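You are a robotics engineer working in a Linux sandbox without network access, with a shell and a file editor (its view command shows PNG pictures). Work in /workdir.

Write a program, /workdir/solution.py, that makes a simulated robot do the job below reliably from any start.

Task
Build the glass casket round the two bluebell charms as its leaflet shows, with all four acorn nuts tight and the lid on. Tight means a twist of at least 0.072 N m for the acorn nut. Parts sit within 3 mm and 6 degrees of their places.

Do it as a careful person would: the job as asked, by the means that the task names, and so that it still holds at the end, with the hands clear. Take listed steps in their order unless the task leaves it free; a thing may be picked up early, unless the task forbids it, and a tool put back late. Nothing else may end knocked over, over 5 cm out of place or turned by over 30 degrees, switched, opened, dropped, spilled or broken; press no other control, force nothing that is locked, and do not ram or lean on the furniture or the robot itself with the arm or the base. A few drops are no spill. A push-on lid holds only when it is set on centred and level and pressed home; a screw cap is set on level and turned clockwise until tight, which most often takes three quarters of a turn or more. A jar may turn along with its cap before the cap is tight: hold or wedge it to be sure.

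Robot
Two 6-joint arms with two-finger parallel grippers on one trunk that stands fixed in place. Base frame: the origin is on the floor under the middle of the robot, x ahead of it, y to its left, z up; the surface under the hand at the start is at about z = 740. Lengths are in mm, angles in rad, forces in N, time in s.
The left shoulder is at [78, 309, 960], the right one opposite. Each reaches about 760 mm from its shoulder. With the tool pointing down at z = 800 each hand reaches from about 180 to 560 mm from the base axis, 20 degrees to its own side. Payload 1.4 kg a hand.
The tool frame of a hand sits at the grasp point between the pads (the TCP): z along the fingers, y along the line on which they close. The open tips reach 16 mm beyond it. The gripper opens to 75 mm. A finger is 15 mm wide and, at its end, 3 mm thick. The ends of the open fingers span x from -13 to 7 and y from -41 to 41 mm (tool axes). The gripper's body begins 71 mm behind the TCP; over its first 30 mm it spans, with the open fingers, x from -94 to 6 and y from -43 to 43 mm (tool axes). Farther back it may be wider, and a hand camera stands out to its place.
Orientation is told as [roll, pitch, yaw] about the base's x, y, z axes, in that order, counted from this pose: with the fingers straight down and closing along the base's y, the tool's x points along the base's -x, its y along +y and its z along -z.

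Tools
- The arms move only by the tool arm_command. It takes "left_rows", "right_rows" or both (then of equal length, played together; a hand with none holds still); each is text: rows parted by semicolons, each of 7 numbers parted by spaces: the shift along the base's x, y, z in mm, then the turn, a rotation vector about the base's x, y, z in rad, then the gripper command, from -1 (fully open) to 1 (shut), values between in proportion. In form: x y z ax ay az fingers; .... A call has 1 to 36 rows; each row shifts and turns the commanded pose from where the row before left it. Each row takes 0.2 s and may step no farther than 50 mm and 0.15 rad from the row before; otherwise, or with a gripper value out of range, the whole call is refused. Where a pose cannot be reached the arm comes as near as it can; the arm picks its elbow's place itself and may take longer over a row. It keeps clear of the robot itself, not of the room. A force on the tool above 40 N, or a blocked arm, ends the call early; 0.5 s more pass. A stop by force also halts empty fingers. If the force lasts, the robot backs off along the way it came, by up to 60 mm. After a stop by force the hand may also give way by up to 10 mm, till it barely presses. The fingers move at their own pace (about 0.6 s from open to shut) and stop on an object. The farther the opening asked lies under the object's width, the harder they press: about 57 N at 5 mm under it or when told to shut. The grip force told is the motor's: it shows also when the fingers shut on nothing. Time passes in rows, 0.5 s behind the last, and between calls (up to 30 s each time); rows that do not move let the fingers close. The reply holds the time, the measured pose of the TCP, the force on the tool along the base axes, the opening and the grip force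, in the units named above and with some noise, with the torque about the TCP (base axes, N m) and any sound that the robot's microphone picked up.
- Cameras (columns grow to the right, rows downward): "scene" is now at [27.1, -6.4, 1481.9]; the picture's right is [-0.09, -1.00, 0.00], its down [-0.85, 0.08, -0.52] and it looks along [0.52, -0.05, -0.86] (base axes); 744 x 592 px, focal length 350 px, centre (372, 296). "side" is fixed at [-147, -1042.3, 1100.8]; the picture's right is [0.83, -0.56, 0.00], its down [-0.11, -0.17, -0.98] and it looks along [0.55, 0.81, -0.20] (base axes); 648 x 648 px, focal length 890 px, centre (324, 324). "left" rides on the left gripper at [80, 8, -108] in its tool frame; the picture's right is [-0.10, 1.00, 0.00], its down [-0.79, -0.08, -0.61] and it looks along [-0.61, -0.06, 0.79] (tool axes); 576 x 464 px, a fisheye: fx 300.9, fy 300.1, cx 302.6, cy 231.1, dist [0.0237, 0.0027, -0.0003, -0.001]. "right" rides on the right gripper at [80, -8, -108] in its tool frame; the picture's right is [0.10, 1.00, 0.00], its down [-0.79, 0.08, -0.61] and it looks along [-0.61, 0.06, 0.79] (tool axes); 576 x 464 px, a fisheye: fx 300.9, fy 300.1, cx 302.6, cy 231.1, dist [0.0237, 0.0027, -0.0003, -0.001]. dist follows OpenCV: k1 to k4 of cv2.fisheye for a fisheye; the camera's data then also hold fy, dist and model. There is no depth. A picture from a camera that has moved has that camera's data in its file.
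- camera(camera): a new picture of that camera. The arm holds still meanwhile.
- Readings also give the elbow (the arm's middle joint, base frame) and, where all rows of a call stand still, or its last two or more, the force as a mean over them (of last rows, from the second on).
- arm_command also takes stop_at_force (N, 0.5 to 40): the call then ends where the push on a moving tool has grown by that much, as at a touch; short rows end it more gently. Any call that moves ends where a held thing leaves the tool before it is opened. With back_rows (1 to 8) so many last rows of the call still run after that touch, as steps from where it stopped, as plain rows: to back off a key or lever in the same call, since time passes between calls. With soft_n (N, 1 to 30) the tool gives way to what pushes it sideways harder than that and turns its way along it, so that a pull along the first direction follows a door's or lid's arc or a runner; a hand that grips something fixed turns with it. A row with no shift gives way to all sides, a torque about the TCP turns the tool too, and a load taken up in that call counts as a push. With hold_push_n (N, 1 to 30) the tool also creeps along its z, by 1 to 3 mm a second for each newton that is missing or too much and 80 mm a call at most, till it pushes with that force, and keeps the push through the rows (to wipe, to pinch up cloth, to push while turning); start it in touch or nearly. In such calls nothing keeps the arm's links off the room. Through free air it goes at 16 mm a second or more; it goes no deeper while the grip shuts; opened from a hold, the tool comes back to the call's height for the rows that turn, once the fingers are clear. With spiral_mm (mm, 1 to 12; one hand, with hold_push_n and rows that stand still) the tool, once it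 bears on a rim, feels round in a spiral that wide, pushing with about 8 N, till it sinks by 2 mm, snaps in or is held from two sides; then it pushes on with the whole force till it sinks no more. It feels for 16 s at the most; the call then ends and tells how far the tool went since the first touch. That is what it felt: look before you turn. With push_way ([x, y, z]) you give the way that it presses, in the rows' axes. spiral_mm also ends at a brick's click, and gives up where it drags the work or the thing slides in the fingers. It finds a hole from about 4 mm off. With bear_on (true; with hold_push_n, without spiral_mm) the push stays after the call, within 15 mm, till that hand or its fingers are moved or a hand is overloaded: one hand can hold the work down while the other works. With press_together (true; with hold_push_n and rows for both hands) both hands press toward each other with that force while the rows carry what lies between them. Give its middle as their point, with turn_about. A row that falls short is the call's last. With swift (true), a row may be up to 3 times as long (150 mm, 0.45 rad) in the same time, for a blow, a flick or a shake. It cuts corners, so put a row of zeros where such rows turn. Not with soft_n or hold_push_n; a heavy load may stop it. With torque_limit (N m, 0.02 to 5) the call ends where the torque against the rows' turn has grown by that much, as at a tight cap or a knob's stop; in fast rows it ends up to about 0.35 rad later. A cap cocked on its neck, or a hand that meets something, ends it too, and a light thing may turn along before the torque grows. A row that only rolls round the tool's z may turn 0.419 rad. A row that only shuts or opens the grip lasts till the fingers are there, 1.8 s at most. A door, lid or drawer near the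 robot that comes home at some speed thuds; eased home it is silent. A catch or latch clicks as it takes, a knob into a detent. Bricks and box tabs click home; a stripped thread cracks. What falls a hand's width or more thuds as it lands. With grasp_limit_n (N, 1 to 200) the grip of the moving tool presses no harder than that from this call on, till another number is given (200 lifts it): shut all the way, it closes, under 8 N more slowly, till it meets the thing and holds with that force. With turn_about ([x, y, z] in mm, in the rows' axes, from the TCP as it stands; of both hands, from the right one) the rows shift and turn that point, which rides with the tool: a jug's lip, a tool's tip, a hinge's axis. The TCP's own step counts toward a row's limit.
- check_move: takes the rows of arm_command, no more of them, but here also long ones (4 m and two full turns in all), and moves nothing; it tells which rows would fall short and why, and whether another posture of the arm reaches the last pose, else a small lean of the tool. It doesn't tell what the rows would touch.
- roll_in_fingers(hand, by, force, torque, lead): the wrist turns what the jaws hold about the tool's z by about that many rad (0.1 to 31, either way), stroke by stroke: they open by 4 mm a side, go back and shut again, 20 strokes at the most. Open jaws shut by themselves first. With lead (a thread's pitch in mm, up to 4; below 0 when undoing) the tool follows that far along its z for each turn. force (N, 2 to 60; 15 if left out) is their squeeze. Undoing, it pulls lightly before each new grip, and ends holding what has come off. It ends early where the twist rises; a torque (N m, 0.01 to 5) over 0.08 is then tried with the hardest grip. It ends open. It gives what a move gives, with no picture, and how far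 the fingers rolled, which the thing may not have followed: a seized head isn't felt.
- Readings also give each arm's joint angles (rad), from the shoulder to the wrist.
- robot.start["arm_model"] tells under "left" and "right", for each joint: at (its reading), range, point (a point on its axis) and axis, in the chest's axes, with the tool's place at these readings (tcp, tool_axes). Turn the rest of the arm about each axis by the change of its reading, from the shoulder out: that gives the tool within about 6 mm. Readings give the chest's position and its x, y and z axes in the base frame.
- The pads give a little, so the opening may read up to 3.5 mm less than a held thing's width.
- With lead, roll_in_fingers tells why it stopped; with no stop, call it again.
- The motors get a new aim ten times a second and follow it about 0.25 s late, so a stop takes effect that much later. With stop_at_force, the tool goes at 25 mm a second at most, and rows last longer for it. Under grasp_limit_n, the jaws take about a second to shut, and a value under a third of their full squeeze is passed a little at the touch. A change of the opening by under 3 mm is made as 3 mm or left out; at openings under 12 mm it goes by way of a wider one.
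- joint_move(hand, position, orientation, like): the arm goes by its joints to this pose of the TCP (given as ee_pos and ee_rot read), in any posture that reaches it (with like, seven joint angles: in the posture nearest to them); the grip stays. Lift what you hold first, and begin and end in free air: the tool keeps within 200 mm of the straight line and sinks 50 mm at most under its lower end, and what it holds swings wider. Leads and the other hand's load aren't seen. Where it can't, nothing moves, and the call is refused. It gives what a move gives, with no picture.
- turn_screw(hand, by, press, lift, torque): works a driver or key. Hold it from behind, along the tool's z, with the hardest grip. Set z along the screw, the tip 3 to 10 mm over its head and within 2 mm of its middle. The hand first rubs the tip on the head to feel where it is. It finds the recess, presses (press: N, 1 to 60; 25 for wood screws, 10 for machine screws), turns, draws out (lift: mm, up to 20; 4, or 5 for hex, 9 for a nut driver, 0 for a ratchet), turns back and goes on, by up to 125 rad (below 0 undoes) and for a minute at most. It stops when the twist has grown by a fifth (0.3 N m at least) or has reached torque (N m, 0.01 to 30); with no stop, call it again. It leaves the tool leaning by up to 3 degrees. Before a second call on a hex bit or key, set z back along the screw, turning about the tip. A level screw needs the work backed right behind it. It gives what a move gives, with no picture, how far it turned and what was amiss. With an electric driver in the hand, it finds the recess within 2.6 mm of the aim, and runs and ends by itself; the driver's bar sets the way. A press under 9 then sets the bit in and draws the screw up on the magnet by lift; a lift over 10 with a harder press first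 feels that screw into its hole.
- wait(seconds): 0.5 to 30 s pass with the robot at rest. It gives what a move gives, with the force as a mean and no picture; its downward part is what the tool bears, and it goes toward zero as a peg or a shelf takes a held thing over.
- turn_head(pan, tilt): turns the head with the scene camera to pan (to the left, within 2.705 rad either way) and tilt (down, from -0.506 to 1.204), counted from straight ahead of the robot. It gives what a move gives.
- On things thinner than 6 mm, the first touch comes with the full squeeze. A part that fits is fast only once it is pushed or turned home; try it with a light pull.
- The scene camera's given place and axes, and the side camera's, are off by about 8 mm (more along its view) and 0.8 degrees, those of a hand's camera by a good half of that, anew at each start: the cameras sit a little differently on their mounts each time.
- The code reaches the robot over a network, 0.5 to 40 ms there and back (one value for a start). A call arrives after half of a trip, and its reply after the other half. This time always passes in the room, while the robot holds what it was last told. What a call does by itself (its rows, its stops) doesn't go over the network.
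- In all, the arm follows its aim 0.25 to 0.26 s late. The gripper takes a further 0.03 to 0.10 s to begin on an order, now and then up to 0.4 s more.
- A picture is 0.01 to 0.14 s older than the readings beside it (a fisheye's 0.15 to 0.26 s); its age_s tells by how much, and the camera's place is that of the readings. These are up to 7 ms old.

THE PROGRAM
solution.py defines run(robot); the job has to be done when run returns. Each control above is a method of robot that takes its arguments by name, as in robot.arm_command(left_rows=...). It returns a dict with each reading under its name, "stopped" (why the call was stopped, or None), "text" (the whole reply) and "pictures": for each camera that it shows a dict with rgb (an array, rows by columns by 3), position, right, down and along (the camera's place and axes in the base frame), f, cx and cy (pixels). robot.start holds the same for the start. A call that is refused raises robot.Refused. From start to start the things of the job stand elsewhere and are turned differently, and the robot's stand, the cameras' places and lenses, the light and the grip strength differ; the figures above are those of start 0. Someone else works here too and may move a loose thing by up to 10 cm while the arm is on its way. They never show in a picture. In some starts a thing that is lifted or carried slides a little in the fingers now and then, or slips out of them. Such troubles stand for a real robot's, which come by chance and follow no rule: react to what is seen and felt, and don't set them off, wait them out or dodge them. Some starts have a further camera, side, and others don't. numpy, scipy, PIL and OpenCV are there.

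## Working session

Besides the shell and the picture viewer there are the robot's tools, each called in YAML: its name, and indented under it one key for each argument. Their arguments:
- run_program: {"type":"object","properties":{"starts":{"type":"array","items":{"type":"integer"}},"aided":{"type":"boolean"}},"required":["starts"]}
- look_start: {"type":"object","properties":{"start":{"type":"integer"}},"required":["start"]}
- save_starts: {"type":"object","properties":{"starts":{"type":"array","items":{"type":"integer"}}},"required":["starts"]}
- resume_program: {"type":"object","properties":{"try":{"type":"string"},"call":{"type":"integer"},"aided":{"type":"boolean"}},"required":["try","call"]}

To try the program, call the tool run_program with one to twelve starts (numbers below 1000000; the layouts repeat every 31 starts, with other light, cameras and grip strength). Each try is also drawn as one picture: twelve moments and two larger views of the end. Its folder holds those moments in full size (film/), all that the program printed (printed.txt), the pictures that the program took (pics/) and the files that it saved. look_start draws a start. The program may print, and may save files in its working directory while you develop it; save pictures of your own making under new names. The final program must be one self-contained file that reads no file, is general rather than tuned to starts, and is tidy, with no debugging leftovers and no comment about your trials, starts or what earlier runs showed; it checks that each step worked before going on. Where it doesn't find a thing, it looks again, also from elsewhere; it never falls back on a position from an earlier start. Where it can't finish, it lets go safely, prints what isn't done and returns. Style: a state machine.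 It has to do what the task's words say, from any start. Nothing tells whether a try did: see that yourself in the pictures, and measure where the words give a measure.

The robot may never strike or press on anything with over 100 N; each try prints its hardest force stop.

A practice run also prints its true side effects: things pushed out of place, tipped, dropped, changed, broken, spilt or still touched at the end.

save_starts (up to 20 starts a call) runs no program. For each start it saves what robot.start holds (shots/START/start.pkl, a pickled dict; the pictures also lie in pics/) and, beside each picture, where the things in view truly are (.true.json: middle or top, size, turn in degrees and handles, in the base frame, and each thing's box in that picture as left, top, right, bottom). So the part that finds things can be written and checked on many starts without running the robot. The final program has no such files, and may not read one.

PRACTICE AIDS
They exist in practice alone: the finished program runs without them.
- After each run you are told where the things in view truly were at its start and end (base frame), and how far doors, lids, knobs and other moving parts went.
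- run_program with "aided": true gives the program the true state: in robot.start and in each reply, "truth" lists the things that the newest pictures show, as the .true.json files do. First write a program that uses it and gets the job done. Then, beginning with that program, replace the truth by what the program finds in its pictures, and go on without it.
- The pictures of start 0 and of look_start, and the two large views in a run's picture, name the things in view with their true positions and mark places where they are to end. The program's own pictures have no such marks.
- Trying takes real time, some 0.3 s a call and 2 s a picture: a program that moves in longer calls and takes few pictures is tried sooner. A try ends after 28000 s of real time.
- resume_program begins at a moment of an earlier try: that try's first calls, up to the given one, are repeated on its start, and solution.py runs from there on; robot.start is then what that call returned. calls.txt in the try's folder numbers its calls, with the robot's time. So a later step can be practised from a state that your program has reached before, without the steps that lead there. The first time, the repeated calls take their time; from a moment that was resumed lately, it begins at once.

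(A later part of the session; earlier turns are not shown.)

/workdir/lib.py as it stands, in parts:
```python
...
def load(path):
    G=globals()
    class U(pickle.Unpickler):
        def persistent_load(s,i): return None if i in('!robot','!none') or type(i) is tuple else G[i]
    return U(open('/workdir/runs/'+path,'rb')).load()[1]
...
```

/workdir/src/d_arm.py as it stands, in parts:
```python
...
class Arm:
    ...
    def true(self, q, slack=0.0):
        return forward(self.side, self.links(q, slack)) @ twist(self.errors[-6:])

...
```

```bash
cd /workdir; ls runs; python3 -c "
import json;d=json.load(open('shots/0/pics/000_scene.true.json'));print([ (t['name'],t.get('size')) for t in d['things']][:30])" | head -c 1500
```

```text
Code now lives in src/*.py (tidy),003_start3
004_start3
005_start3
006_start3
006_start8
007_start8
008_start8
009_start8
010_start8
011_start18
011_start3
011_start8
012_start3
013_start3
014_start3
015_start31
015_start32
015_start33
015_start34
015_start35
015_start36
015_start37
015_start38
015_start39
015_start40
015_start41
016_start13
016_start31
016_start38
017_start3
018_start3
019_start3
020_start3
021_start3
022_start3
023_start3
024_start3
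025_start3
026_start3
027_start3
028_start3
029_start32
029_start35
029_start36
030_start32
030_start35
030_start36
030_start41
030_start43
030_start46
030_start47
030_start48
030_start50
030_start53
030_start56
030_start57
[('casket base', [130.0, 90.0, 67.0]), ('velvet cushion', [98.0, 58.0, 12.0]), ('bluebell charm', [34.0, 52.0, 12.0]), ('bluebell charm', [34.0, 52.0, 12.0]), ('long pane', [108.0, 3.0, 46.0]), ('short pane', [68.0, 3.0, 46.0]), ('long pane', [108.0, 3.0, 46.0]), ('short pane', [68.0, 3.0, 46.0]), ('casket rim', [128.0, 88.0, 4.0]), ('casket lid', [112.0, 72.0, 26.0]), ('acorn nut', [13.0, 13.0, 18.0]), ('acorn nut', [13.0, 13.0, 18.0]), ('acorn nut', [13.0, 13.0, 18.0]), ('acorn nut', [13.0, 13.0, 18.0]), ('acorn board', [70.0, 270.0, 8.0]), ('fluted bead', [15.0, 15.0, 9.0])]
```

```bash
cd /workdir; cat dev/x7.py dev/x8.py dev/x9.py; sed -n 140,176p src/f_chart.py; grep -n "GRID" src/f_chart.py | head -3
```

```text
def touch(rig,a,thing,local,tilt,label):
    p=apply(thing.pose,local);yaw=a.azimuth(p)
    def at(p,h):
        T=hand_pose((0,0,0),yaw,tilt);T[:3,3]=p+(0,0,h)-T[:3,:3]@(6,0,16.5);return T
    a.grip=1.
    a.travel(above(a,at(p,0),60));v=a.look();f=search(v,thing.shape,thing.pose,15);p=apply(levelled(f.pose),local)
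    def tip(): return apply(a.pose,[(6.7,0,16.5),(-4.2,0,16)])[:,2].min()-p[2]
    a.glide(at(p,7));a.settle(at(p,6),(1,1,3))
    out=[]
    for i in range(8):
        a.nudge((0,0,-2.5),hold=1);out.append(tip())
    say(a.name,label,'fit z %.1f'%f.pose[2,3],'touch',np.round(out,1))
    a.nudge((0,0,50))
@guarded
def run(robot):
    rig=restore(robot);sc=rig.scene;B,R,L,C,K=[sc.one(k) for k in('base','rim','lid','cushion','rack')]
    K.parts={p:shift(0,(k-1.5)*48,8) for k,p in enumerate(sc.all('long pane','short pane'))};K.put(K.pose)
    a=rig.right
    touch(rig,a,L,(-30,31,10),.2,'lid frame');touch(rig,a,L,(0,55,0),.2,'table by lid')
    touch(rig,a,R,(0,-37,4),.4,'rim top');touch(rig,a,R,(0,-70,-17),.4,'table by rim')
    a=rig.left
    touch(rig,a,B,(0,10,11.6),.3,'floor');touch(rig,a,B,(0,62,0),.3,'table by base')
    touch(rig,a,C,(0,0,12),.2,'cushion');touch(rig,a,K,(-45,-88,8),.0,'rack board')
def P(p): say('plan',p.arm.name,'tilt',p.grip.tilt/DEG,'cost',p.cost,show(p.target));return p
@guarded
def run(robot):
    w=restore(robot);w.__class__=Worker;sc=w.scene;sc.outline=np.float32([(305,390),(305,-900),(850,-900),(850,390)])
    B=w.base;C=sc.one('cushion');R=sc.one('rack')
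    for t in sc.things: t.parts={}
    w.levels=[a[2] for a in w.anchors];w._solve()
    ps=sc.all('long pane','short pane');R.parts={p:shift(0,(k-1.5)*48,8) for k,p in enumerate(ps)};R.put(R.pose)
    M=sc.one('rim').pose@inv(flat(586,-115,757,-81*DEG))
    for t in sc.all('nut','charm','nut board','rim board'): t.pose=M@t.pose
    p=P(plan(w,C,[(B.pose@flat(0,0,FLOOR,d),0) for d in HALVES]));seat=inv(B.pose)@p.target
    a=w.fetch(C,p);w.seat(a,seat,2.3,.6);release(a,66,60);B.parts[C]=seat
    v=a.look();sight(w,v,B);f=refine([v],C.shape,C.pose,(2,2,.5,.01,.01,.02),4);say('cushion',f.score,dif(C.pose,f.pose))
    ways=(1,-1)
    for ch,x in zip(sc.all('charm'),(1,-1)):
        w.study(ch);say('charm',show(ch.pose))
        p=P(plan(w,ch,[(B.pose@flat(x*RECESS,-.7*s,FLOOR+RECESS_FLOOR,s*np.pi/2),0) for s in ways]));seat=inv(B.pose)@p.target;ways=(np.sign(seat[1,0]),)
        a=w.fetch(ch,p);w.seat(a,seat,2.3,.7);release(a,40,60);B.parts[ch]=seat
        v=a.look();sight(w,v,B);f=refine([v],ch.shape,ch.pose,(2,2,.3,.01,.01,.05),4);say('charm',f.score,dif(ch.pose,f.pose))
    checkpoint('charms',w)
def P(p): say('plan',p.arm.name,'tilt',p.grip.tilt/DEG,'cost',p.cost,show(p.target));return p
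@guarded
def run(robot):
    w=restore(robot);w.__class__=Worker;sc=w.scene;sc.outline=np.float32([(305,390),(305,-900),(850,-900),(850,390)])
    B=w.base;C=sc.one('cushion');R=sc.one('rack')
    for t in sc.things: t.parts={}
    w.levels=[a[2] for a in w.anchors];w._solve()
    ps=sc.all('long pane','short pane');R.parts={p:shift(0,(k-1.5)*48,8) for k,p in enumerate(ps)};R.put(R.pose)
    M=sc.one('rim').pose@inv(flat(586,-115,757,-81*DEG))
    for t in sc.all('nut','charm','nut board','rim board'): t.pose=M@t.pose
    p=P(plan(w,C,[(B.pose@flat(0,0,FLOOR,d),0) for d in HALVES]));seat=inv(B.pose)@p.target
    a=w.fetch(C,p);w.seat(a,seat,2.3,.6);release(a,66,60);B.parts[C]=seat
    checkpoint('cushion',w)
    ways=(1,-1)
    for ch,x in zip(sc.all('charm'),(1,-1)):
        T=[(B.pose@flat(x*RECESS,-.7*s,FLOOR+RECESS_FLOOR,s*np.pi/2),0) for s in ways]
        for _ in range(3):
            w.study(ch);say('charm',show(ch.pose));t0=time.time()
            p=plan(w,ch,T)
            if p and p.cost<10: break
            p=P(plan(w,ch,w.resting_poses(ch,36,endings(w,ch,T,grips(ch)),lambda s,y:flat(*s,TABLE,y))));say(time.time()-t0)
            w.shift_to(ch,p)
        P(p);seat=inv(B.pose)@p.target;ways=(np.sign(seat[1,0]),)
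        a=w.fetch(ch,p);w.seat(a,seat,2.3,.7);release(a,40,60);B.parts[ch]=seat
        v=a.look();sight(w,v,B);f=refine([v],ch.shape,ch.pose,(2,2,.3,.01,.01,.05),4);say('charm',f.score,dif(ch.pose,f.pose))
    checkpoint('charms',w)
        return sorted(kept, key=lambda entry: -entry[0])


GRID = np.array(list(itertools.product(range(160, 820, 12), range(-540, 541, 12))), float)
LEAST_MERIT = {"cushion": 0.5, "rim board": 0.5, "lid": 0.5, "base": 0.5, "rack": 0.42, "nut board": 0.5, "leaflet": 0.5}


def lay_out(view):
    """The large things, and the table's outline, as the head's camera shows them."""
    scene = Scene()
    chart = Chart(view.without(*scene.add("slab", np.eye(4)).bodies()), GRID)
    scene.outline = chart.table_outline()

    def add(thing, radius, turn, least):
        fit = chart.locate(paint_of(thing), thing.pose, radius, turn)
        say(thing.kind, fit.score)
        if fit.score > least:
            thing.put(fit.pose)
            scene.things += [thing, *thing.parts]
            chart.view = chart.view.without(*thing.bodies(), margin=0)

    for kind, least in LEAST_MERIT.items():
        thing = Thing(kind, flat(470, 30, TABLE, 0))
        if kind == "rack":
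            thing.parts = {Thing(name + " pane", None): shift(0, (k - 1.5) * PANE_PITCH, BOARD)
                           for k, name in enumerate(("short", "long") * 2)}
        add(thing, 540, np.pi, least)
    for board in scene.all("rim board"):
        scene.add("rim", board.pose @ shift(z=RIM_REST))
    for leaflet in scene.all("leaflet"):
        depth = apply(inv(leaflet.pose), np.c_[scene.outline, scene.outline[:, 0]])[:, 0].max()
        scene.add("wall", leaflet.pose @ shift(max(depth, 180)))
    # The other kit stands to the right, in line with this one.
    for leaflet, board in zip(scene.all("leaflet"), scene.all("nut board")):
        add(Thing("leaflet", leaflet.pose @ shift(y=-700)), 150, 0.1, 0.15)
        add(Thing("bead board", flat(*board.place, heading(leaflet.pose)) @ shift(y=-140)), 130, 0.1, 0.15)
    return scene
143:GRID = np.array(list(itertools.product(range(160, 820, 12), range(-540, 541, 12))), float)
150:    chart = Chart(view.without(*scene.add("slab", np.eye(4)).bodies()), GRID)
```

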